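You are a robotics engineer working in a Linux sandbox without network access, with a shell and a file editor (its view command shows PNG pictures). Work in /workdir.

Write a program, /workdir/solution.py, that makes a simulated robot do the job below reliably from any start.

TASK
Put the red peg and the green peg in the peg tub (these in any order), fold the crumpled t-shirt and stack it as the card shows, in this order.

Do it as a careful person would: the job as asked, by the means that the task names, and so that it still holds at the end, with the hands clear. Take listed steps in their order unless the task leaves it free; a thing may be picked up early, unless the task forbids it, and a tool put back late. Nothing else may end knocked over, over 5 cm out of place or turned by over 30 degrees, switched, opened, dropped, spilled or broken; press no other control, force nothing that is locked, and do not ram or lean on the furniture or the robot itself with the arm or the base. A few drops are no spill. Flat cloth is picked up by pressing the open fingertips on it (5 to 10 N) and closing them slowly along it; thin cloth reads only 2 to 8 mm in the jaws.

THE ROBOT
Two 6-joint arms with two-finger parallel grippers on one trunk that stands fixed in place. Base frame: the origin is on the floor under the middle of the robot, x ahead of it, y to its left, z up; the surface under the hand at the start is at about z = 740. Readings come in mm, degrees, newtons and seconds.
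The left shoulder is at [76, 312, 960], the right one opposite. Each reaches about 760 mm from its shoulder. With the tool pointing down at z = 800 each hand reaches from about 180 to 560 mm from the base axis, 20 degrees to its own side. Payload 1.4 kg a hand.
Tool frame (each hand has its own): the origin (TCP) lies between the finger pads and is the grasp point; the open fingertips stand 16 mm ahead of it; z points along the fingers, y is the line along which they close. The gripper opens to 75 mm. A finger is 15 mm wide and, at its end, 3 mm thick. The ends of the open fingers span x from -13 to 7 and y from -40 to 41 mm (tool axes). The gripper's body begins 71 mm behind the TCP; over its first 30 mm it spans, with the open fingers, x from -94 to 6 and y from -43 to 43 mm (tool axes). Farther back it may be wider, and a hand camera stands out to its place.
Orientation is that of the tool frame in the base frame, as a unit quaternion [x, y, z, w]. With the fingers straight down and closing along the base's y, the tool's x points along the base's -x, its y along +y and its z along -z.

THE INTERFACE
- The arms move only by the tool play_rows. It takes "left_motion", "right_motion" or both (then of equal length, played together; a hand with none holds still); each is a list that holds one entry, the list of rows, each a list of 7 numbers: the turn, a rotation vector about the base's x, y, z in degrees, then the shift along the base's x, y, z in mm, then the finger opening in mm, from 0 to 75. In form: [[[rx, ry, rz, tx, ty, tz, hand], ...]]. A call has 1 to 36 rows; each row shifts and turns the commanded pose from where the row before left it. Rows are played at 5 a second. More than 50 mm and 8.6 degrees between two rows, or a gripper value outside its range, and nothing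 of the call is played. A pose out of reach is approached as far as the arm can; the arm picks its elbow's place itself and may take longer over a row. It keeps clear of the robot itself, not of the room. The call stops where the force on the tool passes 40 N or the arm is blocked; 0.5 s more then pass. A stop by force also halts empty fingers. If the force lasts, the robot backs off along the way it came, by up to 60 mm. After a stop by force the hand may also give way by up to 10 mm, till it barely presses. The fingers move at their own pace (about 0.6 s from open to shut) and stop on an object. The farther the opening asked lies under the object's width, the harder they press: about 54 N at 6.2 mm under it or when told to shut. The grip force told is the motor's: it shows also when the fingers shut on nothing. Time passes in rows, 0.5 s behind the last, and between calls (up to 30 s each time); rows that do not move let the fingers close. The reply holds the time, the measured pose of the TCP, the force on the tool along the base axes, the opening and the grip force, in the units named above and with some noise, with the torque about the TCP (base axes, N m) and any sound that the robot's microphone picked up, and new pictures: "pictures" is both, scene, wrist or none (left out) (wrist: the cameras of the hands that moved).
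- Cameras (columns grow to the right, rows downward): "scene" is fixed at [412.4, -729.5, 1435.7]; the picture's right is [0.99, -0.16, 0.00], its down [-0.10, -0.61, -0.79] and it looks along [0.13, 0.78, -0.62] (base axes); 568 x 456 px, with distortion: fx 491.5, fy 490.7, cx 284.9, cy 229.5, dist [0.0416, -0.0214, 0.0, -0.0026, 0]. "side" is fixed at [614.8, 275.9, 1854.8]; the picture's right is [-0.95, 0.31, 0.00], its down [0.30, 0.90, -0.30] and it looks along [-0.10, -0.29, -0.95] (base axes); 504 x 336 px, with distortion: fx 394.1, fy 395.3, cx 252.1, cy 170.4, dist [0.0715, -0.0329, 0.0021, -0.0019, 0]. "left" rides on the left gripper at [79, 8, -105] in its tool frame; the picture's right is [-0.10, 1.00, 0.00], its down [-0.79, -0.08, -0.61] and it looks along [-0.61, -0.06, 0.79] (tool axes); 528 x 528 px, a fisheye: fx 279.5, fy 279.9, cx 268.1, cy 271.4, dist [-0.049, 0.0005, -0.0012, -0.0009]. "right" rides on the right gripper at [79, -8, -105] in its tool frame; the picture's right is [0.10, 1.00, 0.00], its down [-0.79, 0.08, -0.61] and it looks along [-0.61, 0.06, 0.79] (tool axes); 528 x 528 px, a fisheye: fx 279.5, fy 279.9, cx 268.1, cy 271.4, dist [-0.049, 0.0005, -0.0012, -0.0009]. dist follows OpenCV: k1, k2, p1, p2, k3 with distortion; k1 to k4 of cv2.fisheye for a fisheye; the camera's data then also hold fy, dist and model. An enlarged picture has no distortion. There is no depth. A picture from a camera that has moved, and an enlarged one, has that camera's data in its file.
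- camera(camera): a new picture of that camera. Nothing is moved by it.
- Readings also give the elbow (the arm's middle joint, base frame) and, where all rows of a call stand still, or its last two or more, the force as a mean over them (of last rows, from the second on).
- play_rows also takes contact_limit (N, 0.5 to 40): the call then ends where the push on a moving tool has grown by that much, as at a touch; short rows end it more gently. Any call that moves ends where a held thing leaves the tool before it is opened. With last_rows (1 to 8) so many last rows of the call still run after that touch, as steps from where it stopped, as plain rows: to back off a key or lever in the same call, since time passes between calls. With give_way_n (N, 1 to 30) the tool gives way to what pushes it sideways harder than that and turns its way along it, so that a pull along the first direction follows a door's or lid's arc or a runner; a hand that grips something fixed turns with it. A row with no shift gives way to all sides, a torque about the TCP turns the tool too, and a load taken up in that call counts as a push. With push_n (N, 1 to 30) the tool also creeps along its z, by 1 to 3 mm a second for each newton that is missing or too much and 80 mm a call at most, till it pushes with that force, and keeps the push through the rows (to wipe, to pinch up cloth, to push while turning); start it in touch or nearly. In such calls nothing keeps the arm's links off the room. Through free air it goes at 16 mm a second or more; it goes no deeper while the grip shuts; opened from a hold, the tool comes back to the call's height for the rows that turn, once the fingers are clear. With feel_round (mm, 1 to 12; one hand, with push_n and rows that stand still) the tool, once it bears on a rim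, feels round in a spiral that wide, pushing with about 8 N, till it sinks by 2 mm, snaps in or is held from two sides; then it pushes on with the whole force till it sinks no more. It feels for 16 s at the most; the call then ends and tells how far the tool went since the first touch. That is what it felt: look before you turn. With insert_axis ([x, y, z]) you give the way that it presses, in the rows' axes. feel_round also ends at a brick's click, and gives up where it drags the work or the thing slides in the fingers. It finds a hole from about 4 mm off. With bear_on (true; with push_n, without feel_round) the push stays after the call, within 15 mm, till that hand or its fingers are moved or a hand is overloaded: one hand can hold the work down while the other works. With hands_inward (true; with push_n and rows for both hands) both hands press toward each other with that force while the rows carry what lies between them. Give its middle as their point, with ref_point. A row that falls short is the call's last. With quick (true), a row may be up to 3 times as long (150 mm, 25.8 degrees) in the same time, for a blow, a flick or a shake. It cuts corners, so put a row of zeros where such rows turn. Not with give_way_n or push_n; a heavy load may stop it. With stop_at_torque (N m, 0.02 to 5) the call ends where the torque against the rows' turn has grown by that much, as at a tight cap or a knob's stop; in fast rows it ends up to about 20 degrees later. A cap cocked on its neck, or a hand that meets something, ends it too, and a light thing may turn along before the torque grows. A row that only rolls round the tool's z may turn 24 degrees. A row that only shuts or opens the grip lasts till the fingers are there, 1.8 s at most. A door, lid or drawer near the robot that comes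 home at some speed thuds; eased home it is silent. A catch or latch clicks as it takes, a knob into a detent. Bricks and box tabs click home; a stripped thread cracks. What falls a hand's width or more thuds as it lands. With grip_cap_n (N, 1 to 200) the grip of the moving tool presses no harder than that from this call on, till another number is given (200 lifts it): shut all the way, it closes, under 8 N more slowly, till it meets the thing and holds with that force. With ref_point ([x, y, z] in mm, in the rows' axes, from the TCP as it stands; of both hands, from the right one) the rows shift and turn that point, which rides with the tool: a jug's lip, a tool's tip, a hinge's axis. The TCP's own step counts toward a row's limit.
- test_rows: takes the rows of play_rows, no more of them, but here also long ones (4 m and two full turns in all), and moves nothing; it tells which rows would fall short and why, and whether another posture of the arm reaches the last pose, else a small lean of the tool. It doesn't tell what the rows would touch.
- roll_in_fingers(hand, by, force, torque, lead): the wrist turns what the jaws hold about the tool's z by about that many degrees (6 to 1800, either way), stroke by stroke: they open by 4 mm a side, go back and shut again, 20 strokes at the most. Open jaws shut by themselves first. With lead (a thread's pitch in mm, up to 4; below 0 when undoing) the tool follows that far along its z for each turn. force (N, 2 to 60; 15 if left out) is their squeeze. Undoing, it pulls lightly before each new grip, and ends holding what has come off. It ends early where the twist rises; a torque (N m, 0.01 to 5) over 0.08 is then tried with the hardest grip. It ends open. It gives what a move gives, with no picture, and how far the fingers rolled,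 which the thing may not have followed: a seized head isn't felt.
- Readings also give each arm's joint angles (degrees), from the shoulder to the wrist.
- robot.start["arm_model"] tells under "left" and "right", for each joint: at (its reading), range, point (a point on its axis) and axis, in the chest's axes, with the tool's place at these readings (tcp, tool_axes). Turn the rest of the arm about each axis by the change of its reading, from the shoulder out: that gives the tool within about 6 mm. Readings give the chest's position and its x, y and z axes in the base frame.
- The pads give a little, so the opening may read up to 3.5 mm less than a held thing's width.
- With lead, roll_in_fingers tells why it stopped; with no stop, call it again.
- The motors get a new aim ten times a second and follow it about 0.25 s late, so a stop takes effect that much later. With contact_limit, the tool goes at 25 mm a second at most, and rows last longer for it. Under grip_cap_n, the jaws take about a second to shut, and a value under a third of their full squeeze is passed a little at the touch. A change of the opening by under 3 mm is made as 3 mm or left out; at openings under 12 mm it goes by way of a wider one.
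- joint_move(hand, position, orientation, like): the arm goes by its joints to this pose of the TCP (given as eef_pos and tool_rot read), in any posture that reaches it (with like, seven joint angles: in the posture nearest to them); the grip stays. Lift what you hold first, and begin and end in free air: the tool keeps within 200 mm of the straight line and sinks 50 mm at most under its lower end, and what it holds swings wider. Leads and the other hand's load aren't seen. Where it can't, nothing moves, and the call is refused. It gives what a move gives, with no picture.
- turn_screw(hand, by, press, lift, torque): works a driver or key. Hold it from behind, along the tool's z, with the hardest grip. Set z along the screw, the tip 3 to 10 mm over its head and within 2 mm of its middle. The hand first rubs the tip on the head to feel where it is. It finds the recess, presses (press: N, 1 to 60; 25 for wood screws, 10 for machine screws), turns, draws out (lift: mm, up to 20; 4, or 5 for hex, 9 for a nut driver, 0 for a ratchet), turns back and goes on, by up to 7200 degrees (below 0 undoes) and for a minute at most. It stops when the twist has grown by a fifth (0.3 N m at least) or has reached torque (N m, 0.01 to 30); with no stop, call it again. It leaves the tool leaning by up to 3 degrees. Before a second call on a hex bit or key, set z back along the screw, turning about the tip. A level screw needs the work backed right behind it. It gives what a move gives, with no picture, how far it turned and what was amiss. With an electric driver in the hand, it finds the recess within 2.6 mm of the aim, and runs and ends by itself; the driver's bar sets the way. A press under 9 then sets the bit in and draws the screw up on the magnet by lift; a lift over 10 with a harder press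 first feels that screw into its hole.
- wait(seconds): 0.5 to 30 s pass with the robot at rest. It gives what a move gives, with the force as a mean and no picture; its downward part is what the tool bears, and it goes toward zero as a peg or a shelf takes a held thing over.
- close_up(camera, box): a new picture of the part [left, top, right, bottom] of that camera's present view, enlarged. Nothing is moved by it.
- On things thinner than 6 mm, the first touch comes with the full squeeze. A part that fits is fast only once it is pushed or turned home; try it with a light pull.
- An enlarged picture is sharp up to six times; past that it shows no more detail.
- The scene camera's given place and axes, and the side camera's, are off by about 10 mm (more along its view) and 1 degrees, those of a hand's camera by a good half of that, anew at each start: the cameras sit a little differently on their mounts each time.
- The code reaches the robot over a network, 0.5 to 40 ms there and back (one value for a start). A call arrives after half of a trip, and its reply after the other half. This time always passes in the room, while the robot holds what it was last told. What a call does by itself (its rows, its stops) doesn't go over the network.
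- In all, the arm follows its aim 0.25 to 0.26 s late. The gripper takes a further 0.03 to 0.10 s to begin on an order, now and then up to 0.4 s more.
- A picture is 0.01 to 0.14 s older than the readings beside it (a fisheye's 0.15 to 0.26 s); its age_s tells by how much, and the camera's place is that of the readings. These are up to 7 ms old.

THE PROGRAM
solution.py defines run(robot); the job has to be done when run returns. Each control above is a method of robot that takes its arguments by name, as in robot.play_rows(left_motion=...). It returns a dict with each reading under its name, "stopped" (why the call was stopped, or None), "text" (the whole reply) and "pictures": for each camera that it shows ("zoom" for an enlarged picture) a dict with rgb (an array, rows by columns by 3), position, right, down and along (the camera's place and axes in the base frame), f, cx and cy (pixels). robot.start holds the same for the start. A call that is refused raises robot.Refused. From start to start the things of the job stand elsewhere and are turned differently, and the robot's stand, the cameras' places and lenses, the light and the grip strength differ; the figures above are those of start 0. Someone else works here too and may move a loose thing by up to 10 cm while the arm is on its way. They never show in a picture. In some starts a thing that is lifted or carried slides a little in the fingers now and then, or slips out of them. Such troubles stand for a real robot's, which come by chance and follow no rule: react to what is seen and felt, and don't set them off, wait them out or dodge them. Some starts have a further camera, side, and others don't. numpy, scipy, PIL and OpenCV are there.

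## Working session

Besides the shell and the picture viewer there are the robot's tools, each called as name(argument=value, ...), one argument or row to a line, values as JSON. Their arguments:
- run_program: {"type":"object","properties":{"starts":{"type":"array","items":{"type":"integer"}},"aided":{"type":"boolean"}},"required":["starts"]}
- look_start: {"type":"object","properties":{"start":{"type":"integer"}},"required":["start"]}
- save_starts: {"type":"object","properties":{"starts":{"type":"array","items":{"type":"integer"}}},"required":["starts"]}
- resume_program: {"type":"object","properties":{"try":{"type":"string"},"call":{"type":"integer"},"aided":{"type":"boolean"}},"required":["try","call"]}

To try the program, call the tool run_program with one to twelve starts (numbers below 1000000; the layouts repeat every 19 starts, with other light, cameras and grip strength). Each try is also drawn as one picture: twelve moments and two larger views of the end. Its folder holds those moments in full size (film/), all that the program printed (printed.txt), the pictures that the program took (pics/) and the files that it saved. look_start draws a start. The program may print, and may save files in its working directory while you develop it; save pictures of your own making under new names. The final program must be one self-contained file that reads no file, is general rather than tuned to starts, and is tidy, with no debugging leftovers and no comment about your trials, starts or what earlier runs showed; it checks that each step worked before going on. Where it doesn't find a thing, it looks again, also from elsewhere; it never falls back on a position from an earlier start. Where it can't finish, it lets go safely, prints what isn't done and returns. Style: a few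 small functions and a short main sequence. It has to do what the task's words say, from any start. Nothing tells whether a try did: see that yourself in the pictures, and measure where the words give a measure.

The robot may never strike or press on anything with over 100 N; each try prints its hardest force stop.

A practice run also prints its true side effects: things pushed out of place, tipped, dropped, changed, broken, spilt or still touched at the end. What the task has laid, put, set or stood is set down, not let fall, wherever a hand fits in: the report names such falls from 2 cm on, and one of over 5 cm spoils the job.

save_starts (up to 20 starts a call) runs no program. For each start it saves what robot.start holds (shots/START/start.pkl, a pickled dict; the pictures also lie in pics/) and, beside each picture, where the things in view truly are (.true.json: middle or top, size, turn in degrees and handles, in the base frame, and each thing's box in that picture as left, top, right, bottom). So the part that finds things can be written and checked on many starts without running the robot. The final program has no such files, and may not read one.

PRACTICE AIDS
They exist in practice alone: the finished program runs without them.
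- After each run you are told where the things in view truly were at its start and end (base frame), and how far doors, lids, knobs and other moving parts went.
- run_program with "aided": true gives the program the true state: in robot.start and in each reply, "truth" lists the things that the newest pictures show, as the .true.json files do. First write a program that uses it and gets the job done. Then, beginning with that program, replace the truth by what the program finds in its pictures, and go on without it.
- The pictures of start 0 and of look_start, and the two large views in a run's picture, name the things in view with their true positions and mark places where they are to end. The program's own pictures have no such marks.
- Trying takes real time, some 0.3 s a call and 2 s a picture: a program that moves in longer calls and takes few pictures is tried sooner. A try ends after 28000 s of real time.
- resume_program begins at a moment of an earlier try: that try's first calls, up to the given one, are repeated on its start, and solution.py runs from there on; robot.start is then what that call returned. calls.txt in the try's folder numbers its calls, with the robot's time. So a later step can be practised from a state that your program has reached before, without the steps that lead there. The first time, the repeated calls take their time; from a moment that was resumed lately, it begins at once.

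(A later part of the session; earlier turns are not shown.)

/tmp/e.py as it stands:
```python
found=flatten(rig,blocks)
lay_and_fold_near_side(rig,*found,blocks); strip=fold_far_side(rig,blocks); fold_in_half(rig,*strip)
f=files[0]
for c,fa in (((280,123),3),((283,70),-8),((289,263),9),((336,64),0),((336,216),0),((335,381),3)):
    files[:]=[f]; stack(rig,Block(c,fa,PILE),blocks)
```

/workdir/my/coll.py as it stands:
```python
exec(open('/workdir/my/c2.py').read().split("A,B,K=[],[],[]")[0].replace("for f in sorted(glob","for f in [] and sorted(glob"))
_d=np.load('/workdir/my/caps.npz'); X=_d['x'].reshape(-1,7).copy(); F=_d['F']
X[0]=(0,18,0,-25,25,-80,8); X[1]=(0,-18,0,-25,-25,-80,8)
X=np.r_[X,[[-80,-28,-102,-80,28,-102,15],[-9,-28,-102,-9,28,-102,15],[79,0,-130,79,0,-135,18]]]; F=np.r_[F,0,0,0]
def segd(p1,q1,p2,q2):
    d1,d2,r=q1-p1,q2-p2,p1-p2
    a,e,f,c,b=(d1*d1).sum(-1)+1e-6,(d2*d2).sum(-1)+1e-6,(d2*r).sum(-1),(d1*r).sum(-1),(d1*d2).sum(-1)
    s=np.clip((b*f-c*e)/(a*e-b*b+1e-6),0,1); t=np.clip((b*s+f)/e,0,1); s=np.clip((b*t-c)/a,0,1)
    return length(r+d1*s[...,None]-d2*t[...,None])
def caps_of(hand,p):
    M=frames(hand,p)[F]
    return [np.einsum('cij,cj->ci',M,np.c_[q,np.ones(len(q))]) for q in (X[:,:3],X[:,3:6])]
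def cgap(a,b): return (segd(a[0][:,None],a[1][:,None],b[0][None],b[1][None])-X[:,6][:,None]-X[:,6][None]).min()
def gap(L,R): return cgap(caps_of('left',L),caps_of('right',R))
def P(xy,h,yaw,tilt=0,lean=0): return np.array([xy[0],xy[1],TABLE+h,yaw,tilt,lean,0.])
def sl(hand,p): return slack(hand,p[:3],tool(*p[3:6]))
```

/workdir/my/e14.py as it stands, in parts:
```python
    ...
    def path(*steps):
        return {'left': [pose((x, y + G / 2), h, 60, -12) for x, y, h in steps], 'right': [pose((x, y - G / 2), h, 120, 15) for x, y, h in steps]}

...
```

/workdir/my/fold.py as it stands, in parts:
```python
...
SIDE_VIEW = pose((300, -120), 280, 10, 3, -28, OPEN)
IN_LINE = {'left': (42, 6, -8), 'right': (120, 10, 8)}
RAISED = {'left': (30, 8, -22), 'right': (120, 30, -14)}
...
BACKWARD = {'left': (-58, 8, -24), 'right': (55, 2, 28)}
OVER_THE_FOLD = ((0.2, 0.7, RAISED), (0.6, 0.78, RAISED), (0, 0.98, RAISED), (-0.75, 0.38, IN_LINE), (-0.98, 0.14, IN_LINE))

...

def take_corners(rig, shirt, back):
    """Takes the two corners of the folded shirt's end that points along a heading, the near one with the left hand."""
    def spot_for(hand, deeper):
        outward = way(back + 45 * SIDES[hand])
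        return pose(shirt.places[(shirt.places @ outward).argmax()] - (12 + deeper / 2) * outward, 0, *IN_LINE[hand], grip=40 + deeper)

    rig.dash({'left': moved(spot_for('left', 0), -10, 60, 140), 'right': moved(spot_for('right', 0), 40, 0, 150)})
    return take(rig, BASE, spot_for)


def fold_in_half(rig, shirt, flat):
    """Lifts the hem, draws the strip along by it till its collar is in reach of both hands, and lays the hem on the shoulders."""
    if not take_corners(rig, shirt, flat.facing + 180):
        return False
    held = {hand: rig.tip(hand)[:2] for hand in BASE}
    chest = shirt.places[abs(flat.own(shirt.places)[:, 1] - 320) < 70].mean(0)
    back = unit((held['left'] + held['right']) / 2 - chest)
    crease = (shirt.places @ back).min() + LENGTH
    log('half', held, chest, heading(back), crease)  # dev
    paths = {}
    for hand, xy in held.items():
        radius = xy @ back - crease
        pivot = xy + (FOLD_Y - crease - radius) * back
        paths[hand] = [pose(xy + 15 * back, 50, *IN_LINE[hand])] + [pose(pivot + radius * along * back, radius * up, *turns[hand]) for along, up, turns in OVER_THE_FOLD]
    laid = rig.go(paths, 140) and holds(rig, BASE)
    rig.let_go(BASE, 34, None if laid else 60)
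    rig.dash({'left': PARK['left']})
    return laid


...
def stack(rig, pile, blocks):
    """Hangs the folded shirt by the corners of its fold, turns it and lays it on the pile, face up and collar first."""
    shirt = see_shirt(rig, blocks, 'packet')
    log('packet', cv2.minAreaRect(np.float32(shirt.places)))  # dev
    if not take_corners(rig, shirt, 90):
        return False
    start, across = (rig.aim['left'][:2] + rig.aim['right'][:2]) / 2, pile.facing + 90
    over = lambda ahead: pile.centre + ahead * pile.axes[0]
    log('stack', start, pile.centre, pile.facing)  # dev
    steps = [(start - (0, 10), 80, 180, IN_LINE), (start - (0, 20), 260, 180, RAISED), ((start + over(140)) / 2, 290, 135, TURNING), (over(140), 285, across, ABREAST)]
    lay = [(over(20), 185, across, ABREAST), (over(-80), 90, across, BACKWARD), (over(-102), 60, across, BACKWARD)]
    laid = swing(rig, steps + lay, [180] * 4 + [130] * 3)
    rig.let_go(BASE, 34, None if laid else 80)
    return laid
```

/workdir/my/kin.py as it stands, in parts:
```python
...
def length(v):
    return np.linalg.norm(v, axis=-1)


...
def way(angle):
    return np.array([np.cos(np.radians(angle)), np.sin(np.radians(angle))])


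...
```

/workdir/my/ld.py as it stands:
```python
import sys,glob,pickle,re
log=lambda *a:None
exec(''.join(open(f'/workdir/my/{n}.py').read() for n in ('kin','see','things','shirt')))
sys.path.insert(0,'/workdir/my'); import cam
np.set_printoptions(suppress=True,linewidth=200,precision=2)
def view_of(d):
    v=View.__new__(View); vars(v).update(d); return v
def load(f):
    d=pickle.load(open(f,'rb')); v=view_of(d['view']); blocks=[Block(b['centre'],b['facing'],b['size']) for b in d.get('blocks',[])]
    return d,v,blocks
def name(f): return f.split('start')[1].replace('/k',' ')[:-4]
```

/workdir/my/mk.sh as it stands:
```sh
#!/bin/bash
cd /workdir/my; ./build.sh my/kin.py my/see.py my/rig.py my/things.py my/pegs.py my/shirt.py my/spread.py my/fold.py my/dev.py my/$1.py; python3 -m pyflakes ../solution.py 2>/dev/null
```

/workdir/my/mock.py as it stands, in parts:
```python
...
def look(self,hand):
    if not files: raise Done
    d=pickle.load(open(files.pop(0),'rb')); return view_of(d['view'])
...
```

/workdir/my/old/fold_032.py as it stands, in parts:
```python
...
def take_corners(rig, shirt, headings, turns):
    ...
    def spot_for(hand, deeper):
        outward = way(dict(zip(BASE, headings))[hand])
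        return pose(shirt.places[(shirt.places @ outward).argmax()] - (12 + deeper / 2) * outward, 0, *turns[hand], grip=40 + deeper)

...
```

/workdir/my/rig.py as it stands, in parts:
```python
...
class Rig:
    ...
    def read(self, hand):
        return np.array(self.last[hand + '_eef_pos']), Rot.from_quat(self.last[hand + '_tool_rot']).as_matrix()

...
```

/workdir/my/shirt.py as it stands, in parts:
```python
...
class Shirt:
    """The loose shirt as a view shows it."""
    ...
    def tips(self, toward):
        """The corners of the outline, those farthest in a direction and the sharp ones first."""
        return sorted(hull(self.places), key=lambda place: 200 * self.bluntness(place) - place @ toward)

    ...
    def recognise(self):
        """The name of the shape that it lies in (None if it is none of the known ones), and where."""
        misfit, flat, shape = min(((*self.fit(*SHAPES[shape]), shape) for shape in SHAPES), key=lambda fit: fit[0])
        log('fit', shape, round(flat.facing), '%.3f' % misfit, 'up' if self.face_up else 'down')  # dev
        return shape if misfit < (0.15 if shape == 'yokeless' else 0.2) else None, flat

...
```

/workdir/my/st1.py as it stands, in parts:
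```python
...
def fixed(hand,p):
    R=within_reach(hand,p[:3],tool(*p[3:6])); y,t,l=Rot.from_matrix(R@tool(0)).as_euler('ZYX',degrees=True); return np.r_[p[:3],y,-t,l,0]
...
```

```bash
cd /workdir; cat > my/st6.py <<'E'
import sys; sys.path.insert(0,"/workdir/my"); from st1 import *
from multiprocessing import Pool
caps=C['caps_of']
def opts(hand,yaws,tilts,leans,spots):
    out=[]
    for y,t,l in itertools.product(yaws,tilts,leans):
        ps=[fixed(hand,P(s[:2],s[2],y,t,l)) for s in spots]
        s=min(sl(hand,p) for p in ps)
        if s>=1.5: out.append(((y,t,l),[caps(hand,p) for p in ps],round(max(abs(p[5]) for p in ps if p[2]<745) if spots[0][2]==0 else 0)))
    return out
def search(a):
    nm,LS,RS,lo,ro=a
    Ls=opts('left',*lo,LS); Rs=opts('right',*ro,RS)
    res=[([round(C['cgap'](a,b)) for a,b in zip(l[1],r[1])],l[0],r[0],l[2],r[2]) for l in Ls for r in Rs]
    return nm,sorted(res,key=lambda r:-min(min(r[0]),36)+(abs(r[1][1])+abs(r[2][1]))/5+(abs(r[1][2])+abs(r[2][2]))/2)[:8]
def pairs(hs,y,G): return [(360-G/2+dx,y+dy,h) for h in hs for dx,dy in ((0,-10),(15,10))],[(360+G/2+dx,y-dy,h) for h in hs for dx,dy in ((0,-10),(15,10))]
for nm,out in Pool(2).map(search,[('fold edge',*pairs((0,130),-122,152),((30,38,46),range(-8,33,8),(0,-6,-12)),((105,112,120,128),range(0,33,8),(0,6,12))),
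   ('hem',*pairs((0,130),-160,135),((-135,-120,-105),range(0,25,8),(0,6,12)),((-80,-65,-50),range(-16,9,8),(0,-6,6))),
   ('up',[(292,15,155),(292,-110,200),(292,-70,140)],[(428,15,155),(428,-110,200),(428,-70,140)],((-150,-135,-120),range(-16,25,8),(0,10,20,30)),((-80,-65,-50),range(-32,9,8),(0,-10,-20,10))),
   ('down',[(292,-260,75),(292,-310,28)],[(428,-260,75),(428,-310,28)],((-135,-120,-105),range(0,25,8),(0,10,20)),((-80,-65,-50),range(-16,9,8),(0,-10,10)))]):
    print(nm)
    for r in out: print('   ',r)
E
time python3 my/st6.py
```

```text
fold edge
    ([37, 45, 37, 45], (46, 0, -6), (128, 32, 0), 6, 2)
    ([35, 43, 35, 43], (46, 0, -6), (120, 32, 0), 6, 0)
    ([36, 37, 36, 37], (46, 8, -12), (105, 16, 0), 12, 0)
    ([36, 52, 36, 52], (46, 8, -6), (105, 32, 0), 6, 0)
    ([36, 54, 36, 54], (46, 8, -6), (112, 32, 0), 6, 0)
    ([75, 60, 36, 35], (38, 32, 0), (105, 24, 0), 0, 0)
    ([36, 42, 36, 42], (46, 0, -12), (105, 16, 6), 12, 6)
    ([49, 38, 38, 38], (30, 16, -12), (105, 16, 0), 12, 0)
hem
    ([55, 54, 38, 42], (-120, 0, 0), (-80, 0, 0), 6, 0)
    ([62, 65, 36, 41], (-105, 0, 0), (-80, 0, 0), 6, 0)
    ([55, 61, 36, 39], (-105, 0, 0), (-65, 0, 0), 6, 0)
    ([40, 39, 44, 48], (-135, 0, 0), (-80, -8, 0), 5, 0)
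    ([58, 63, 43, 49], (-120, 0, 0), (-80, -8, 0), 6, 0)
    ([43, 52, 41, 45], (-120, 0, 0), (-65, -8, 0), 6, 0)
    ([65, 66, 41, 48], (-105, 0, 0), (-80, -8, 0), 6, 0)
    ([66, 72, 40, 44], (-105, 0, 0), (-65, -8, 0), 6, 0)
up
    ([53, 38, 53], (-150, -8, 10), (-80, -16, 0), 0, 0)
    ([35, 37, 41], (-150, 0, 20), (-80, 0, 0), 0, 0)
    ([69, 39, 69], (-150, -16, 10), (-80, -16, 0), 0, 0)
    ([62, 43, 62], (-150, -8, 10), (-80, -24, 0), 0, 0)
    ([50, 38, 48], (-135, 24, 10), (-80, -8, 0), 0, 0)
    ([59, 38, 58], (-120, 24, 10), (-80, -8, 0), 0, 0)
    ([51, 46, 56], (-150, -8, 20), (-80, 0, 0), 0, 0)
    ([36, 36, 36], (-150, -8, 20), (-65, 0, 0), 0, 0)
down
    ([84, 87], (-120, 0, 0), (-80, 0, 0), 0, 0)
    ([70, 83], (-120, 0, 0), (-65, 0, 0), 0, 0)
    ([63, 64], (-120, 0, 0), (-50, 0, 0), 0, 0)
    ([85, 86], (-105, 0, 0), (-80, 0, 0), 0, 0)
    ([77, 78], (-105, 0, 0), (-65, 0, 0), 0, 0)
    ([57, 61], (-105, 0, 0), (-50, 0, 0), 0, 0)
    ([48, 64], (-135, 8, 0), (-80, 0, 0), 0, 0)
    ([36, 54], (-135, 8, 0), (-65, 0, 0), 0, 0)
real	0m2.623s
user	0m4.101s
sys	0m0.079s
```

```bash
cd /workdir; python3 - <<'E'
s=open('my/fold.py').read()
s=s.replace("IN_LINE = {'left': (42, 6, -8), 'right': (120, 10, 8)}","AT_HEM = {'left': (-126, 4, 0), 'right': (-68, -10, 0)}\nHEM_UP = {'left': (-145, -4, 18), 'right': (-76, -14, 0)}\nAT_FOLD = {'left': (44, 6, -9), 'right': (115, 26, 0)}")
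s=s.replace("((0.2, 0.7, RAISED), (0.6, 0.78, RAISED), (0, 0.98, RAISED), (-0.75, 0.38, IN_LINE), (-0.98, 0.14, IN_LINE))","((0.2, 0.7, HEM_UP), (0.6, 0.78, HEM_UP), (0, 0.98, HEM_UP), (-0.75, 0.38, AT_HEM), (-0.98, 0.14, AT_HEM))")
s=s.replace("def take_corners(rig, shirt, back):","def take_corners(rig, shirt, back, turns):").replace("*IN_LINE[hand], grip=40","*turns[hand], grip=40")
s=s.replace("flat.facing + 180):","flat.facing + 180, AT_HEM):").replace("50, *IN_LINE[hand])","50, *AT_HEM[hand])").replace("shirt, 90):","shirt, 90, AT_FOLD):").replace("180, IN_LINE)","180, AT_FOLD)")
open('my/fold.py','w').write(s)
E
my/mk.sh m2;  python3 my/mock.py "$(cat /tmp/e.py)" runs/031_start0/k05* 'mir/*.pkl'; grep -v -e '^pinch' /tmp/mock_start16/log.txt | sed 's/ e\[[^]]*\] F\[[^]]*\]//g; s/ f0//g' | cut -c1-250 | sed -n '/^strip/,$p' | head -20; grep -e GAP -e SLACK /tmp/mock_start16/log.txt | cut -c1-300
```

```text
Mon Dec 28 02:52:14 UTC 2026
strip (np.float64(-0.05604838675279211), np.float64(-87.62497703093499)) (np.float64(0.039573793469954495), np.float64(72.73460504562776)) [71.3 -8.4]
  [44.7|1] l [ 277 -118  880] w40.0 r [ 468 -153  890] w40.0  GAP 21 6 [ 267  -26  897 -100    3    0    0] [ 430 -166  934  -20   -5    2    0]
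  [45.4|1] l [ 287 -178  870] w40.0 r [ 428 -153  870] w40.0 
  [47.1|1] l [ 287 -178  742] w40.0 r [ 428 -153  742] w40.0 
  [48.8|1] l [ 287 -178  732] w3.0 r [ 428 -153  732] w3.0 
half {'left': array([ 286.9, -178. ]), 'right': array([ 428. , -152.9])} [ 374.6 -477.8] 93.14130079928245 -396.2779600511569
  [55.1|1] l [ 293 -293  768] w3.0 r [ 436 -302  771] w3.0 
  [56.8|1] l [ 293 -293  878] w34.0 r [ 436 -302  881] w34.0 
  [58.7|1] l [235 295 960] w75.0 
  [61.0|1] l [235 295 960] w75.0 r [ 300 -215 1090] w75.0 
packet ((358.1942138671875, -253.17230224609375), (199.60693359375, 292.58978271484375), 1.450216293334961)
  [62.5|1] l [259 -90 880] w40.0 r [ 466 -130  890] w40.0 
  [63.2|1] l [ 269 -150  870] w40.0 r [ 426 -130  870] w40.0 
  [64.9|1] l [ 269 -150  742] w40.0 r [ 426 -130  742] w40.0 
  [66.6|1] l [ 269 -150  732] w3.0 r [ 426 -130  732] w3.0 
stack [ 347.  -140.5] [280. 123.] 3
  [74.3|1] l [190 197 815] e- F[-1  1 -1] w3.0 r [195  39 815] e- F[0 0 0] w3.0 
  [75.0|1] l [185 197 800] w3.0 r [185  39 800] w3.0 
  [76.7|1] l [185 197 910] w34.0 r [185  39 910] w34.0 
  [78.4|1] l [235 295 960] w75.0 r [ 300 -215 1090] w75.0 
  [44.7|1] l [ 277 -118  880] e[0 0 0 0 0 0] F[-1  1 -1] w40.0 f0 r [ 468 -153  890] e[0 0 0 0 0 0] F[0 0 0] w40.0 f0  GAP 21 6 [ 267  -26  897 -100    3    0    0] [ 430 -166  934  -20   -5    2    0]
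```

```bash
cd /workdir; sed -i "s/-10, 60, 140), 'right'/-10, 100, 130), 'right'/" my/fold.py; my/mk.sh m2;  python3 my/mock.py "$(cat /tmp/e.py)" runs/031_start0/k05* 'mir/*.pkl'; grep -e GAP -e SLACK /tmp/mock_start16/log.txt | cut -c1-300
```

```text
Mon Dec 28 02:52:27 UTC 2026
```

run_program(
  starts=[0,1,2,3,4,5,6,7,8,10,12,16],
  aided=true,
)

```text
start 0: the program ran to its end; ended at 288 s after 168 calls; force stops 0; side effects: none; picture: runs/033_start0/film.png
truly, at the start (base frame, mm): red peg middle [528.0, 279.0, 747.0], turned -81.0 degrees; peg tub top [612.0, 145.0, 744.0], turned -69.0 degrees; green peg middle [588.0, 2.0, 747.0], turned -97.0 degrees; yellow t-shirt middle [423.0, -103.0, 768.0], its own corners (two of the hem, then the upper outer ends) [[411.0, -158.0, 741.0], [335.0, -71.0, 742.0], [332.0, -78.0, 742.0], [473.0, -118.0, 741.0]], the middle of its top edge [469.0, -44.0, 745.0], 19% lying open; folded yellow t-shirt middle [338.0, 155.0, 771.0], turned -91.0 degrees; folded yellow t-shirt middle [348.0, 145.0, 750.0], turned -93.0 degrees; peg tub middle [612.0, 145.0, 762.0], turned -69.0 degrees
truly, at the end (base frame, mm): red peg middle [608.0, 157.0, 751.0], turned -34.0 degrees; peg tub top [612.0, 145.0, 744.0], turned -69.0 degrees; green peg middle [615.0, 125.0, 751.0], turned -36.0 degrees; yellow t-shirt middle [350.0, -397.0, 745.0], its own corners (two of the hem, then the upper outer ends) [[262.0, -658.0, 752.0], [389.0, -440.0, 742.0], [241.0, -155.0, 756.0], [564.0, -500.0, 747.0]], the middle of its top edge [461.0, -265.0, 743.0], 72% lying open; folded yellow t-shirt middle [338.0, 155.0, 771.0], turned -91.0 degrees; folded yellow t-shirt middle [348.0, 145.0, 750.0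], turned -93.0 degrees
[] 0

start 1: the program ran to its end; ended at 473 s after 299 calls; force stops 0; side effects: none; picture: runs/033_start1/film.png
truly, at the start (base frame, mm): red peg middle [544.0, 384.0, 747.0], turned 161.0 degrees; peg tub top [602.0, 241.0, 744.0], turned -93.0 degrees; green peg middle [524.0, 64.0, 747.0], turned -139.0 degrees; yellow t-shirt middle [431.0, -85.0, 768.0], its own corners (two of the hem, then the upper outer ends) [[399.0, -131.0, 741.0], [363.0, -20.0, 742.0], [358.0, -26.0, 742.0], [472.0, -118.0, 741.0]], the middle of its top edge [497.0, -49.0, 745.0], 19% lying open; folded yellow t-shirt middle [289.0, 263.0, 771.0], turned -81.0 degrees; folded yellow t-shirt middle [303.0, 264.0, 750.0], turned -83.0 degrees
truly, at the end (base frame, mm): red peg middle [600.0, 249.0, 751.0], turned -81.0 degrees; peg tub top [602.0, 241.0, 744.0], turned -93.0 degrees; green peg middle [596.0, 235.0, 766.0], turned 113.0 degrees; yellow t-shirt middle [340.0, -386.0, 746.0], its own corners (two of the hem, then the upper outer ends) [[255.0, -137.0, 742.0], [447.0, -352.0, 754.0], [251.0, -648.0, 757.0], [524.0, -270.0, 750.0]], the middle of its top edge [430.0, -511.0, 742.0], 62% lying open; folded yellow t-shirt middle [289.0, 263.0, 771.0], turned -81.0 degrees; folded yellow t-shirt middle [303.0, 264.0, 750.0], turned -83.0 degrees; peg tub middle [602.0, 241.0, 762.0], turned -93.0 degrees
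['red'] 0

start 2: the program ran to its end; ended at 282 s after 166 calls; force stops 0; side effects: none; picture: runs/033_start2/film.png
truly, at the start (base frame, mm): red peg middle [480.0, 167.0, 747.0], turned -90.0 degrees; peg tub top [523.0, 34.0, 744.0], turned -121.0 degrees; green peg middle [539.0, 221.0, 747.0], turned -96.0 degrees; yellow t-shirt middle [417.0, -168.0, 768.0], its own corners (two of the hem, then the upper outer ends) [[378.0, -209.0, 741.0], [358.0, -96.0, 742.0], [352.0, -100.0, 742.0], [452.0, -206.0, 741.0]], the middle of its top edge [487.0, -141.0, 745.0], 19% lying open; folded yellow t-shirt middle [280.0, 123.0, 771.0], turned -87.0 degrees; folded yellow t-shirt middle [293.0, 118.0, 750.0], turned -90.0 degrees; peg tub middle [523.0, 34.0, 762.0], turned -121.0 degrees
truly, at the end (base frame, mm): red peg middle [539.0, 43.0, 751.0], turned 74.0 degrees; peg tub top [523.0, 34.0, 744.0], turned -121.0 degrees; green peg middle [516.0, 34.0, 751.0], turned 70.0 degrees; yellow t-shirt middle [351.0, -403.0, 746.0], its own corners (two of the hem, then the upper outer ends) [[443.0, -390.0, 749.0], [246.0, -175.0, 754.0], [546.0, -278.0, 741.0], [247.0, -650.0, 761.0]], the middle of its top edge [468.0, -524.0, 742.0], 69% lying open; folded yellow t-shirt middle [280.0, 123.0, 771.0], turned -87.0 degrees; folded yellow t-shirt middle [293.0, 118.0, 750.0], turned -90.0 degrees; peg tub middle [523.0, 34.0, 762.0], turned -121.0 degrees
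[] 0

start 3: the program ran to its end; ended at 283 s after 167 calls; force stops 0; side effects: none; picture: runs/033_start3/film.png
truly, at the start (base frame, mm): red peg middle [661.0, 269.0, 747.0], turned 1.0 degrees; peg tub top [607.0, 151.0, 744.0], turned -76.0 degrees; green peg middle [460.0, -35.0, 747.0], turned -133.0 degrees; yellow t-shirt middle [430.0, -224.0, 768.0], its own corners (two of the hem, then the upper outer ends) [[395.0, -268.0, 741.0], [365.0, -157.0, 742.0], [359.0, -162.0, 742.0], [469.0, -259.0, 741.0]], the middle of its top edge [497.0, -191.0, 745.0], 19% lying open; folded yellow t-shirt middle [336.0, 130.0, 771.0], turned -87.0 degrees; folded yellow t-shirt middle [349.0, 125.0, 750.0], turned -89.0 degrees
truly, at the end (base frame, mm): red peg middle [602.0, 157.0, 751.0], turned -47.0 degrees; peg tub top [607.0, 150.0, 744.0], turned -76.0 degrees; green peg middle [619.0, 137.0, 763.0], turned -57.0 degrees; yellow t-shirt middle [337.0, -392.0, 747.0], its own corners (two of the hem, then the upper outer ends) [[445.0, -347.0, 755.0], [259.0, -140.0, 747.0], [523.0, -273.0, 754.0], [268.0, -646.0, 757.0]], the middle of its top edge [434.0, -518.0, 742.0], 60% lying open; folded yellow t-shirt middle [336.0, 130.0, 771.0], turned -87.0 degrees; folded yellow t-shirt middle [349.0, 125.0, 750.0], turned -89.0 degrees
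[] 0

start 4: the program ran to its end; ended at 277 s after 159 calls; force stops 0; side effects: none; picture: runs/033_start4/film.png
truly, at the start (base frame, mm): red peg middle [512.0, 42.0, 747.0], turned -105.0 degrees; peg tub top [638.0, 106.0, 744.0], turned -98.0 degrees; green peg middle [422.0, 256.0, 747.0], turned -151.0 degrees; yellow t-shirt middle [508.0, -284.0, 768.0], its own corners (two of the hem, then the upper outer ends) [[485.0, -335.0, 741.0], [429.0, -234.0, 742.0], [425.0, -240.0, 742.0], [555.0, -308.0, 741.0]], the middle of its top edge [566.0, -236.0, 745.0], 19% lying open; folded yellow t-shirt middle [330.0, 106.0, 771.0], turned -91.0 degrees; folded yellow t-shirt middle [340.0, 96.0, 750.0], turned -94.0 degrees
truly, at the end (base frame, mm): red peg middle [641.0, 113.0, 751.0], turned -49.0 degrees; peg tub top [638.0, 106.0, 744.0], turned -98.0 degrees; green peg middle [634.0, 88.0, 751.0], turned 126.0 degrees; yellow t-shirt middle [342.0, -398.0, 754.0], its own corners (two of the hem, then the upper outer ends) [[289.0, -226.0, 742.0], [316.0, -330.0, 764.0], [335.0, -648.0, 744.0], [384.0, -202.0, 757.0]], the middle of its top edge [302.0, -445.0, 768.0], 37% lying open; folded yellow t-shirt middle [330.0, 106.0, 771.0], turned -91.0 degrees; folded yellow t-shirt middle [340.0, 96.0, 750.0], turned -94.0 degrees
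[] 0

start 5: the program ran to its end; ended at 274 s after 166 calls; force stops 0; side effects: none; picture: runs/033_start5/film.png
truly, at the start (base frame, mm): red peg middle [478.0, 160.0, 747.0], turned -53.0 degrees; peg tub top [659.0, 115.0, 744.0], turned -81.0 degrees; green peg middle [555.0, -94.0, 747.0], turned 26.0 degrees; yellow t-shirt middle [395.0, -221.0, 768.0], its own corners (two of the hem, then the upper outer ends) [[379.0, -275.0, 741.0], [310.0, -182.0, 742.0], [306.0, -189.0, 742.0], [444.0, -239.0, 741.0]], the middle of its top edge [445.0, -165.0, 745.0], 19% lying open; folded yellow t-shirt middle [283.0, 70.0, 771.0], turned -85.0 degrees; folded yellow t-shirt middle [296.0, 66.0, 750.0], turned -88.0 degrees
truly, at the end (base frame, mm): red peg middle [661.0, 122.0, 751.0], turned -51.0 degrees; peg tub top [659.0, 115.0, 744.0], turned -81.0 degrees; green peg middle [671.0, 109.0, 766.0], turned -54.0 degrees; yellow t-shirt middle [340.0, -392.0, 746.0], its own corners (two of the hem, then the upper outer ends) [[444.0, -367.0, 756.0], [252.0, -142.0, 742.0], [521.0, -269.0, 749.0], [243.0, -645.0, 741.0]], the middle of its top edge [456.0, -514.0, 743.0], 64% lying open; folded yellow t-shirt middle [283.0, 70.0, 771.0], turned -85.0 degrees; folded yellow t-shirt middle [296.0, 66.0, 750.0], turned -88.0 degrees
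[] 0

start 6: the program ran to its end; ended at 457 s after 297 calls; force stops 0; side effects: none; picture: runs/033_start6/film.png
truly, at the start (base frame, mm): red peg middle [491.0, 198.0, 747.0], turned -164.0 degrees; peg tub top [558.0, 88.0, 744.0], turned -90.0 degrees; green peg middle [468.0, -95.0, 747.0], turned -135.0 degrees; yellow t-shirt middle [350.0, -276.0, 768.0], its own corners (two of the hem, then the upper outer ends) [[327.0, -327.0, 741.0], [270.0, -227.0, 742.0], [266.0, -233.0, 742.0], [396.0, -300.0, 741.0]], the middle of its top edge [406.0, -227.0, 745.0], 19% lying open; folded yellow t-shirt middle [287.0, 130.0, 771.0], turned -89.0 degrees; folded yellow t-shirt middle [298.0, 123.0, 750.0], turned -91.0 degrees; peg tub middle [558.0, 88.0, 762.0], turned -90.0 degrees
truly, at the end (base frame, mm): red peg middle [550.0, 100.0, 751.0], turned -96.0 degrees; peg tub top [558.0, 88.0, 744.0], turned -90.0 degrees; green peg middle [551.0, 100.0, 766.0], turned 85.0 degrees; yellow t-shirt middle [349.0, -406.0, 746.0], its own corners (two of the hem, then the upper outer ends) [[255.0, -139.0, 759.0], [459.0, -371.0, 756.0], [263.0, -656.0, 756.0], [547.0, -311.0, 742.0]], the middle of its top edge [437.0, -545.0, 742.0], 63% lying open; folded yellow t-shirt middle [287.0, 130.0, 771.0], turned -89.0 degrees; folded yellow t-shirt middle [298.0, 123.0, 750.0], turned -91.0 degrees; peg tub middle [558.0, 88.0, 762.0], turned -90.0 degrees
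['red'] 0

start 7: the program ran to its end; ended at 295 s after 177 calls; force stops 1, the hardest at 40 N; side effects: none; picture: runs/033_start7/film.png
truly, at the start (base frame, mm): red peg middle [656.0, 147.0, 747.0], turned -7.0 degrees; peg tub top [588.0, -114.0, 744.0], turned -103.0 degrees; green peg middle [392.0, -62.0, 747.0], turned -124.0 degrees; yellow t-shirt middle [483.0, -253.0, 768.0], its own corners (two of the hem, then the upper outer ends) [[471.0, -308.0, 741.0], [395.0, -222.0, 742.0], [392.0, -229.0, 742.0], [533.0, -267.0, 741.0]], the middle of its top edge [528.0, -193.0, 745.0], 19% lying open; peg tub middle [588.0, -114.0, 762.0], turned -103.0 degrees; folded yellow t-shirt middle [339.0, 109.0, 771.0], turned -86.0 degrees; folded yellow t-shirt middle [352.0, 104.0, 750.0], turned -89.0 degrees
truly, at the end (base frame, mm): red peg middle [586.0, -100.0, 751.0], turned -53.0 degrees; peg tub top [585.0, -116.0, 744.0], turned -101.0 degrees; green peg middle [581.0, -134.0, 751.0], turned 124.0 degrees; yellow t-shirt middle [320.0, -410.0, 752.0], its own corners (two of the hem, then the upper outer ends) [[259.0, -635.0, 742.0], [366.0, -472.0, 742.0], [257.0, -141.0, 752.0], [354.0, -592.0, 763.0]], the middle of its top edge [250.0, -364.0, 742.0], 38% lying open; folded yellow t-shirt middle [339.0, 109.0, 771.0], turned -86.0 degrees; folded yellow t-shirt middle [352.0, 104.0, 750.0], turned -89.0 degrees
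[] 0

start 8: the program ran to its end; ended at 264 s after 168 calls; force stops 0; side effects: none; picture: runs/033_start8/film.png
truly, at the start (base frame, mm): red peg middle [514.0, 354.0, 747.0], turned -82.0 degrees; peg tub top [655.0, 145.0, 744.0], turned -97.0 degrees; green peg middle [534.0, 137.0, 747.0], turned -96.0 degrees; yellow t-shirt middle [383.0, -155.0, 768.0], its own corners (two of the hem, then the upper outer ends) [[352.0, -201.0, 741.0], [315.0, -92.0, 742.0], [309.0, -97.0, 742.0], [424.0, -187.0, 741.0]], the middle of its top edge [449.0, -118.0, 745.0], 19% lying open; folded yellow t-shirt middle [285.0, 207.0, 771.0], turned -95.0 degrees; folded yellow t-shirt middle [295.0, 194.0, 750.0], turned -97.0 degrees
truly, at the end (base frame, mm): red peg middle [663.0, 160.0, 751.0], turned -48.0 degrees; peg tub top [655.0, 145.0, 744.0], turned -97.0 degrees; green peg middle [656.0, 134.0, 751.0], turned -53.0 degrees; yellow t-shirt middle [266.0, 195.0, 789.0], its own corners (two of the hem, then the upper outer ends) [[314.0, 294.0, 782.0], [352.0, 74.0, 742.0], [320.0, 94.0, 780.0], [299.0, 274.0, 796.0]], the middle of its top edge [390.0, 198.0, 783.0], 38% lying open; folded yellow t-shirt middle [285.0, 207.0, 771.0], turned -95.0 degrees; folded yellow t-shirt middle [295.0, 194.0, 750.0], turned -97.0 degrees
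[] 3

start 10: the program ran to its end; ended at 280 s after 162 calls; force stops 0; side effects: none; picture: runs/033_start10/film.png
truly, at the start (base frame, mm): red peg middle [519.0, 255.0, 747.0], turned 139.0 degrees; peg tub top [606.0, -23.0, 744.0], turned -90.0 degrees; green peg middle [508.0, 20.0, 747.0], turned -102.0 degrees; yellow t-shirt middle [498.0, -250.0, 768.0], its own corners (two of the hem, then the upper outer ends) [[475.0, -301.0, 741.0], [420.0, -199.0, 742.0], [415.0, -206.0, 742.0], [544.0, -275.0, 741.0]], the middle of its top edge [556.0, -202.0, 745.0], 19% lying open; folded yellow t-shirt middle [336.0, 64.0, 771.0], turned -90.0 degrees; folded yellow t-shirt middle [347.0, 55.0, 750.0], turned -92.0 degrees; peg tub middle [606.0, -23.0, 762.0], turned -90.0 degrees
truly, at the end (base frame, mm): red peg middle [606.0, -10.0, 751.0], turned 126.0 degrees; peg tub top [606.0, -23.0, 744.0], turned -90.0 degrees; green peg middle [618.0, -32.0, 766.0], turned -121.0 degrees; yellow t-shirt middle [349.0, -386.0, 755.0], its own corners (two of the hem, then the upper outer ends) [[335.0, -187.0, 742.0], [309.0, -310.0, 787.0], [342.0, -647.0, 747.0], [401.0, -202.0, 746.0]], the middle of its top edge [344.0, -428.0, 741.0], 40% lying open; folded yellow t-shirt middle [336.0, 64.0, 771.0], turned -90.0 degrees; folded yellow t-shirt middle [347.0, 55.0, 750.0], turned -92.0 degrees
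[] 0

start 12: the program ran to its end; ended at 256 s after 160 calls; force stops 0; side effects: none; picture: runs/033_start12/film.png
truly, at the start (base frame, mm): red peg middle [578.0, 63.0, 747.0], turned 88.0 degrees; peg tub top [690.0, 37.0, 744.0], turned -78.0 degrees; green peg middle [407.0, -87.0, 747.0], turned -104.0 degrees; yellow t-shirt middle [485.0, -233.0, 768.0], its own corners (two of the hem, then the upper outer ends) [[442.0, -269.0, 741.0], [435.0, -154.0, 742.0], [428.0, -157.0, 742.0], [516.0, -274.0, 741.0]], the middle of its top edge [558.0, -213.0, 745.0], 19% lying open; folded yellow t-shirt middle [330.0, 93.0, 771.0], turned -86.0 degrees; folded yellow t-shirt middle [344.0, 88.0, 750.0], turned -88.0 degrees
truly, at the end (base frame, mm): red peg middle [684.0, 47.0, 751.0], turned 149.0 degrees; peg tub top [688.0, 35.0, 744.0], turned -77.0 degrees; green peg middle [699.0, 20.0, 751.0], turned -34.0 degrees; yellow t-shirt middle [337.0, 88.0, 776.0], its own corners (two of the hem, then the upper outer ends) [[316.0, 181.0, 742.0], [344.0, -8.0, 742.0], [443.0, -74.0, 750.0], [328.0, 199.0, 741.0]], the middle of its top edge [462.0, 102.0, 742.0], 50% lying open; folded yellow t-shirt middle [330.0, 93.0, 771.0], turned -86.0 degrees; folded yellow t-shirt middle [344.0, 88.0, 750.0], turned -88.0 degrees
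[] 3

start 16: the program ran to its end; ended at 222 s after 143 calls; force stops 0; side effects: none; picture: runs/033_start16/film.png
truly, at the start (base frame, mm): red peg middle [516.0, 502.0, 747.0], turned -102.0 degrees; peg tub top [601.0, 369.0, 744.0], turned -85.0 degrees; green peg middle [550.0, 220.0, 747.0], turned -38.0 degrees; yellow t-shirt middle [496.0, 47.0, 768.0], its own corners (two of the hem, then the upper outer ends) [[495.0, -10.0, 741.0], [404.0, 62.0, 742.0], [402.0, 55.0, 742.0], [548.0, 42.0, 741.0]], the middle of its top edge [531.0, 113.0, 745.0], 19% lying open; folded yellow t-shirt middle [335.0, 381.0, 771.0], turned -87.0 degrees; folded yellow t-shirt middle [348.0, 375.0, 750.0], turned -89.0 degrees
truly, at the end (base frame, mm): red peg middle [605.0, 382.0, 751.0], turned -66.0 degrees; peg tub top [601.0, 369.0, 744.0], turned -85.0 degrees; green peg middle [606.0, 358.0, 766.0], turned -103.0 degrees; yellow t-shirt middle [377.0, -195.0, 755.0], its own corners (two of the hem, then the upper outer ends) [[348.0, -132.0, 764.0], [422.0, -150.0, 775.0], [422.0, -233.0, 749.0], [382.0, -263.0, 747.0]], the middle of its top edge [401.0, -330.0, 742.0], 31% lying open; folded yellow t-shirt middle [335.0, 381.0, 771.0], turned -87.0 degrees; folded yellow t-shirt middle [348.0, 375.0, 750.0], turned -89.0 degrees; peg tub middle [601.0, 369.0, 762.0], turned -85.0 degrees
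[] 1
```

```bash
cd /workdir; cat > /tmp/a.py <<'E'
exec(open('/workdir/my/ld.py').read())
import itertools
for st,fs in itertools.groupby(sorted(glob.glob('/workdir/runs/%s_start*/k*look.pkl'%sys.argv[1]),key=lambda f:(int(f.split('start')[1].split('/')[0]),f)),key=lambda f:f.split('start')[1].split('/')[0]):
  out=[]
  for f in fs:
    d,v,b=load(f); s=Shirt(v,b); t=d['truth']
    if not t: continue
    P=np.array(t['own_corners']+[t['neck']])[:,:2]; N=['H1','H2','S1','S2','N']
    L,R=s.tips(way(90))[0],s.tips(way(-90))[0]
    who=lambda q:(lambda n,g:n if g<45 else n.lower())(N[length(P-q).argmin()],length(P-q).min())
    shape,flat=s.recognise()
    out.append('%s-%s %d%s'%(who(L),who(R),length(L-R),' '+shape[:4].upper()+'^v'[1-int(s.face_up)] if shape else ''))
  print(st.rjust(2),' | '.join(out))
E
cp /tmp/a.py my/chain.py; python3 my/chain.py 033; grep -h -e '^can' runs/033_start*/log.txt | cut -c1-150 | sort | uniq -c | sort -rn | head -20
```

```text
 0 n-h1 232 | h1-S1 352 | H1-n 454 | H1-n 494 | H2-s2 478 | H2-s2 468 | S2-h2 476 | S2-H2 494 | S1-H1 521
 1 h2-h1 235 | h1-S1 371 | S2-S1 445 | S2-S1 496 YOKEv | H1-S1 478 | H1-S1 522 | S2-S1 477 | S2-S1 474 YOKEv | H1-S1 481
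 2 n-h1 239 | h1-S1 340 | h1-S1 433 | H1-S1 498 | S2-S1 467 | S2-S1 468 YOKEv | H1-S1 503 | H1-S1 518 MIRRv | H2-S2 437
 3 h2-h1 240 | h1-S1 361 | S2-S1 474 | S2-S1 484 YOKEv | H1-S1 497 | H1-S1 528 MIRRv | S1-S2 466 | S1-S2 504 YOKEv | H2-S2 514
 4 h2-h1 235 | h1-S1 402 | S2-S1 441 | S1-S2 466 | S1-S2 476 YOKE^ | H1-N 477 | H1-n 492 | H2-S2 499 | H2-S2 486 MIRRv
 5 h2-h1 243 | h1-n 345 | H2-n 446 | H2-N 460 | H1-n 495 | H1-N 502 | S1-S2 474 | S1-S2 500 YOKEv | H2-S2 492
 6 h2-h1 239 | h1-S1 357 | h1-S1 460 | h1-S1 488 | S2-h2 466 | S2-h2 476 | S1-S2 476 | S1-S2 496 YOKE^ | H1-S1 517
 7 h2-h1 241 | h1-S1 376 | H1-S1 452 | H1-S1 489 | H2-N 457 | H2-n 496 | S2-H2 483 | S2-h2 488 | S1-H1 505
 8 h2-h1 242 | h1-s1 333 | H1-s1 465 | H1-S1 484 MIRR^
10 n-s2 238 | h1-S1 390 | H1-S1 469 | S1-H1 425 | S1-H1 432 | S2-S1 483 | S2-S1 488 | H2-S2 482 | H2-S2 504 MIRRv
12 n-h1 242 | h1-S1 355 | H1-S1 492 | H1-S1 530 MIRR^
16 n-h1 240 | h1-S1 353 | H1-S1 496 | H1-S1 506 MIRR^
     40 can every row is in reach
      1 can left hand would fall short: row 9 (row 9: the arm would meet the robot's body; short by 46.0 mm and 1.0 degrees; no clear posture reaches the last
```

```bash
cd /workdir; H=3 G="(140,-700),(660,-20)" python3 my/show.py 2.2 4 'runs/033_start8/k*_[hnsp]*' 'runs/033_start12/k*_[hnsp]*' 'runs/033_start16/k*_[hnspe]*'
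```

```text
(no output)
```

View /workdir/my/a.png

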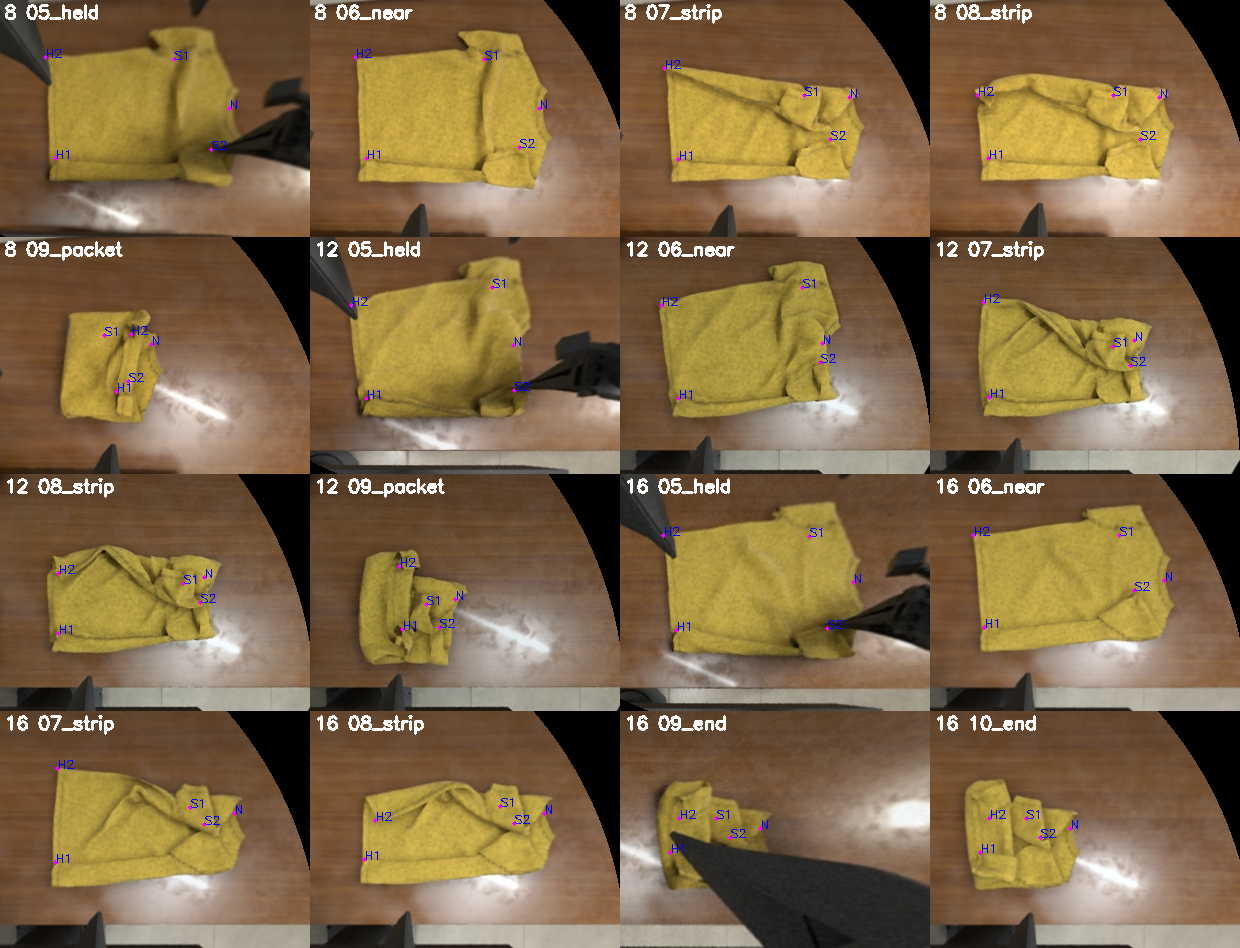

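```bash
cd /workdir; H=3 G="(160,-720),(640,-80)" python3 my/show.py 2.5 5 runs/033_start0/k0[468]* runs/033_start1/k0[46]* runs/033_start2/k0[468]* runs/033_start3/k0[468]* runs/033_start4/k0[579]* runs/033_start5/k0[46]* runs/033_start6/k0[46]* runs/033_start7/k0[468]* runs/033_start10/k0[579]* runs/033_start8/k04* runs/033_start12/k04* runs/033_start16/k04* runs/033_start1/k08* runs/033_start2/k03* runs/033_start7/k03*; grep -h '^fit' runs/033_start{0,1,2,3,4,5,6,7,10}/log.txt | awk '{printf "%s %s %s|", substr($2,1,4),$3,$4} NR%9==0{print ""}'
```

```text
whol 177 1.000|mirr 8 0.981|mirr -65 0.989|mirr -35 0.465|diag 9 0.649|diag 54 0.425|mirr -55 1.112|mirr -40 0.300|mirr -58 0.763|
diag 43 2.349|diag 52 1.215|diag 53 1.032|yoke 176 0.086|mirr -52 0.865|mirr -38 0.204|mirr -61 0.649|yoke 173 0.095|mirr -56 0.898|
mirr -29 2.422|whol -164 1.000|mirr -29 1.011|mirr -35 0.235|mirr -53 0.470|yoke 179 0.059|mirr -61 0.768|mirr -38 0.104|diag 54 0.857|
diag 24 2.274|mirr -1 1.086|diag 59 0.597|yoke -178 0.067|mirr -55 0.668|mirr -38 0.104|mirr -2 0.688|yoke 179 0.089|mirr -60 0.621|
whol 61 1.000|mirr -44 0.949|diag 54 0.600|mirr -7 0.747|yoke -180 0.109|mirr -52 0.757|mirr -38 0.401|mirr -65 0.475|mirr -39 0.088|
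whol -102 1.000|whol -94 1.000|diag 58 0.974|mirr -35 0.269|mirr -57 1.010|mirr -37 0.279|mirr -54 0.731|yoke -179 0.067|mirr -63 0.608|
whol 98 1.000|mirr -29 1.260|diag 59 0.775|mirr -35 0.228|mirr -50 0.945|diag 33 0.233|mirr -58 0.563|yoke -178 0.098|diag 55 0.714|
diag -6 2.223|mirr -41 1.185|mirr -58 1.089|mirr -45 0.615|diag 59 0.710|mirr -39 0.312|mirr -51 0.838|diag 35 0.249|mirr -54 0.631|
diag 38 2.261|whol 31 1.000|diag 59 1.085|diag 42 0.854|diag 37 0.203|mirr -64 0.603|yoke -179 0.169|mirr -61 0.532|mirr -40 0.081|
```

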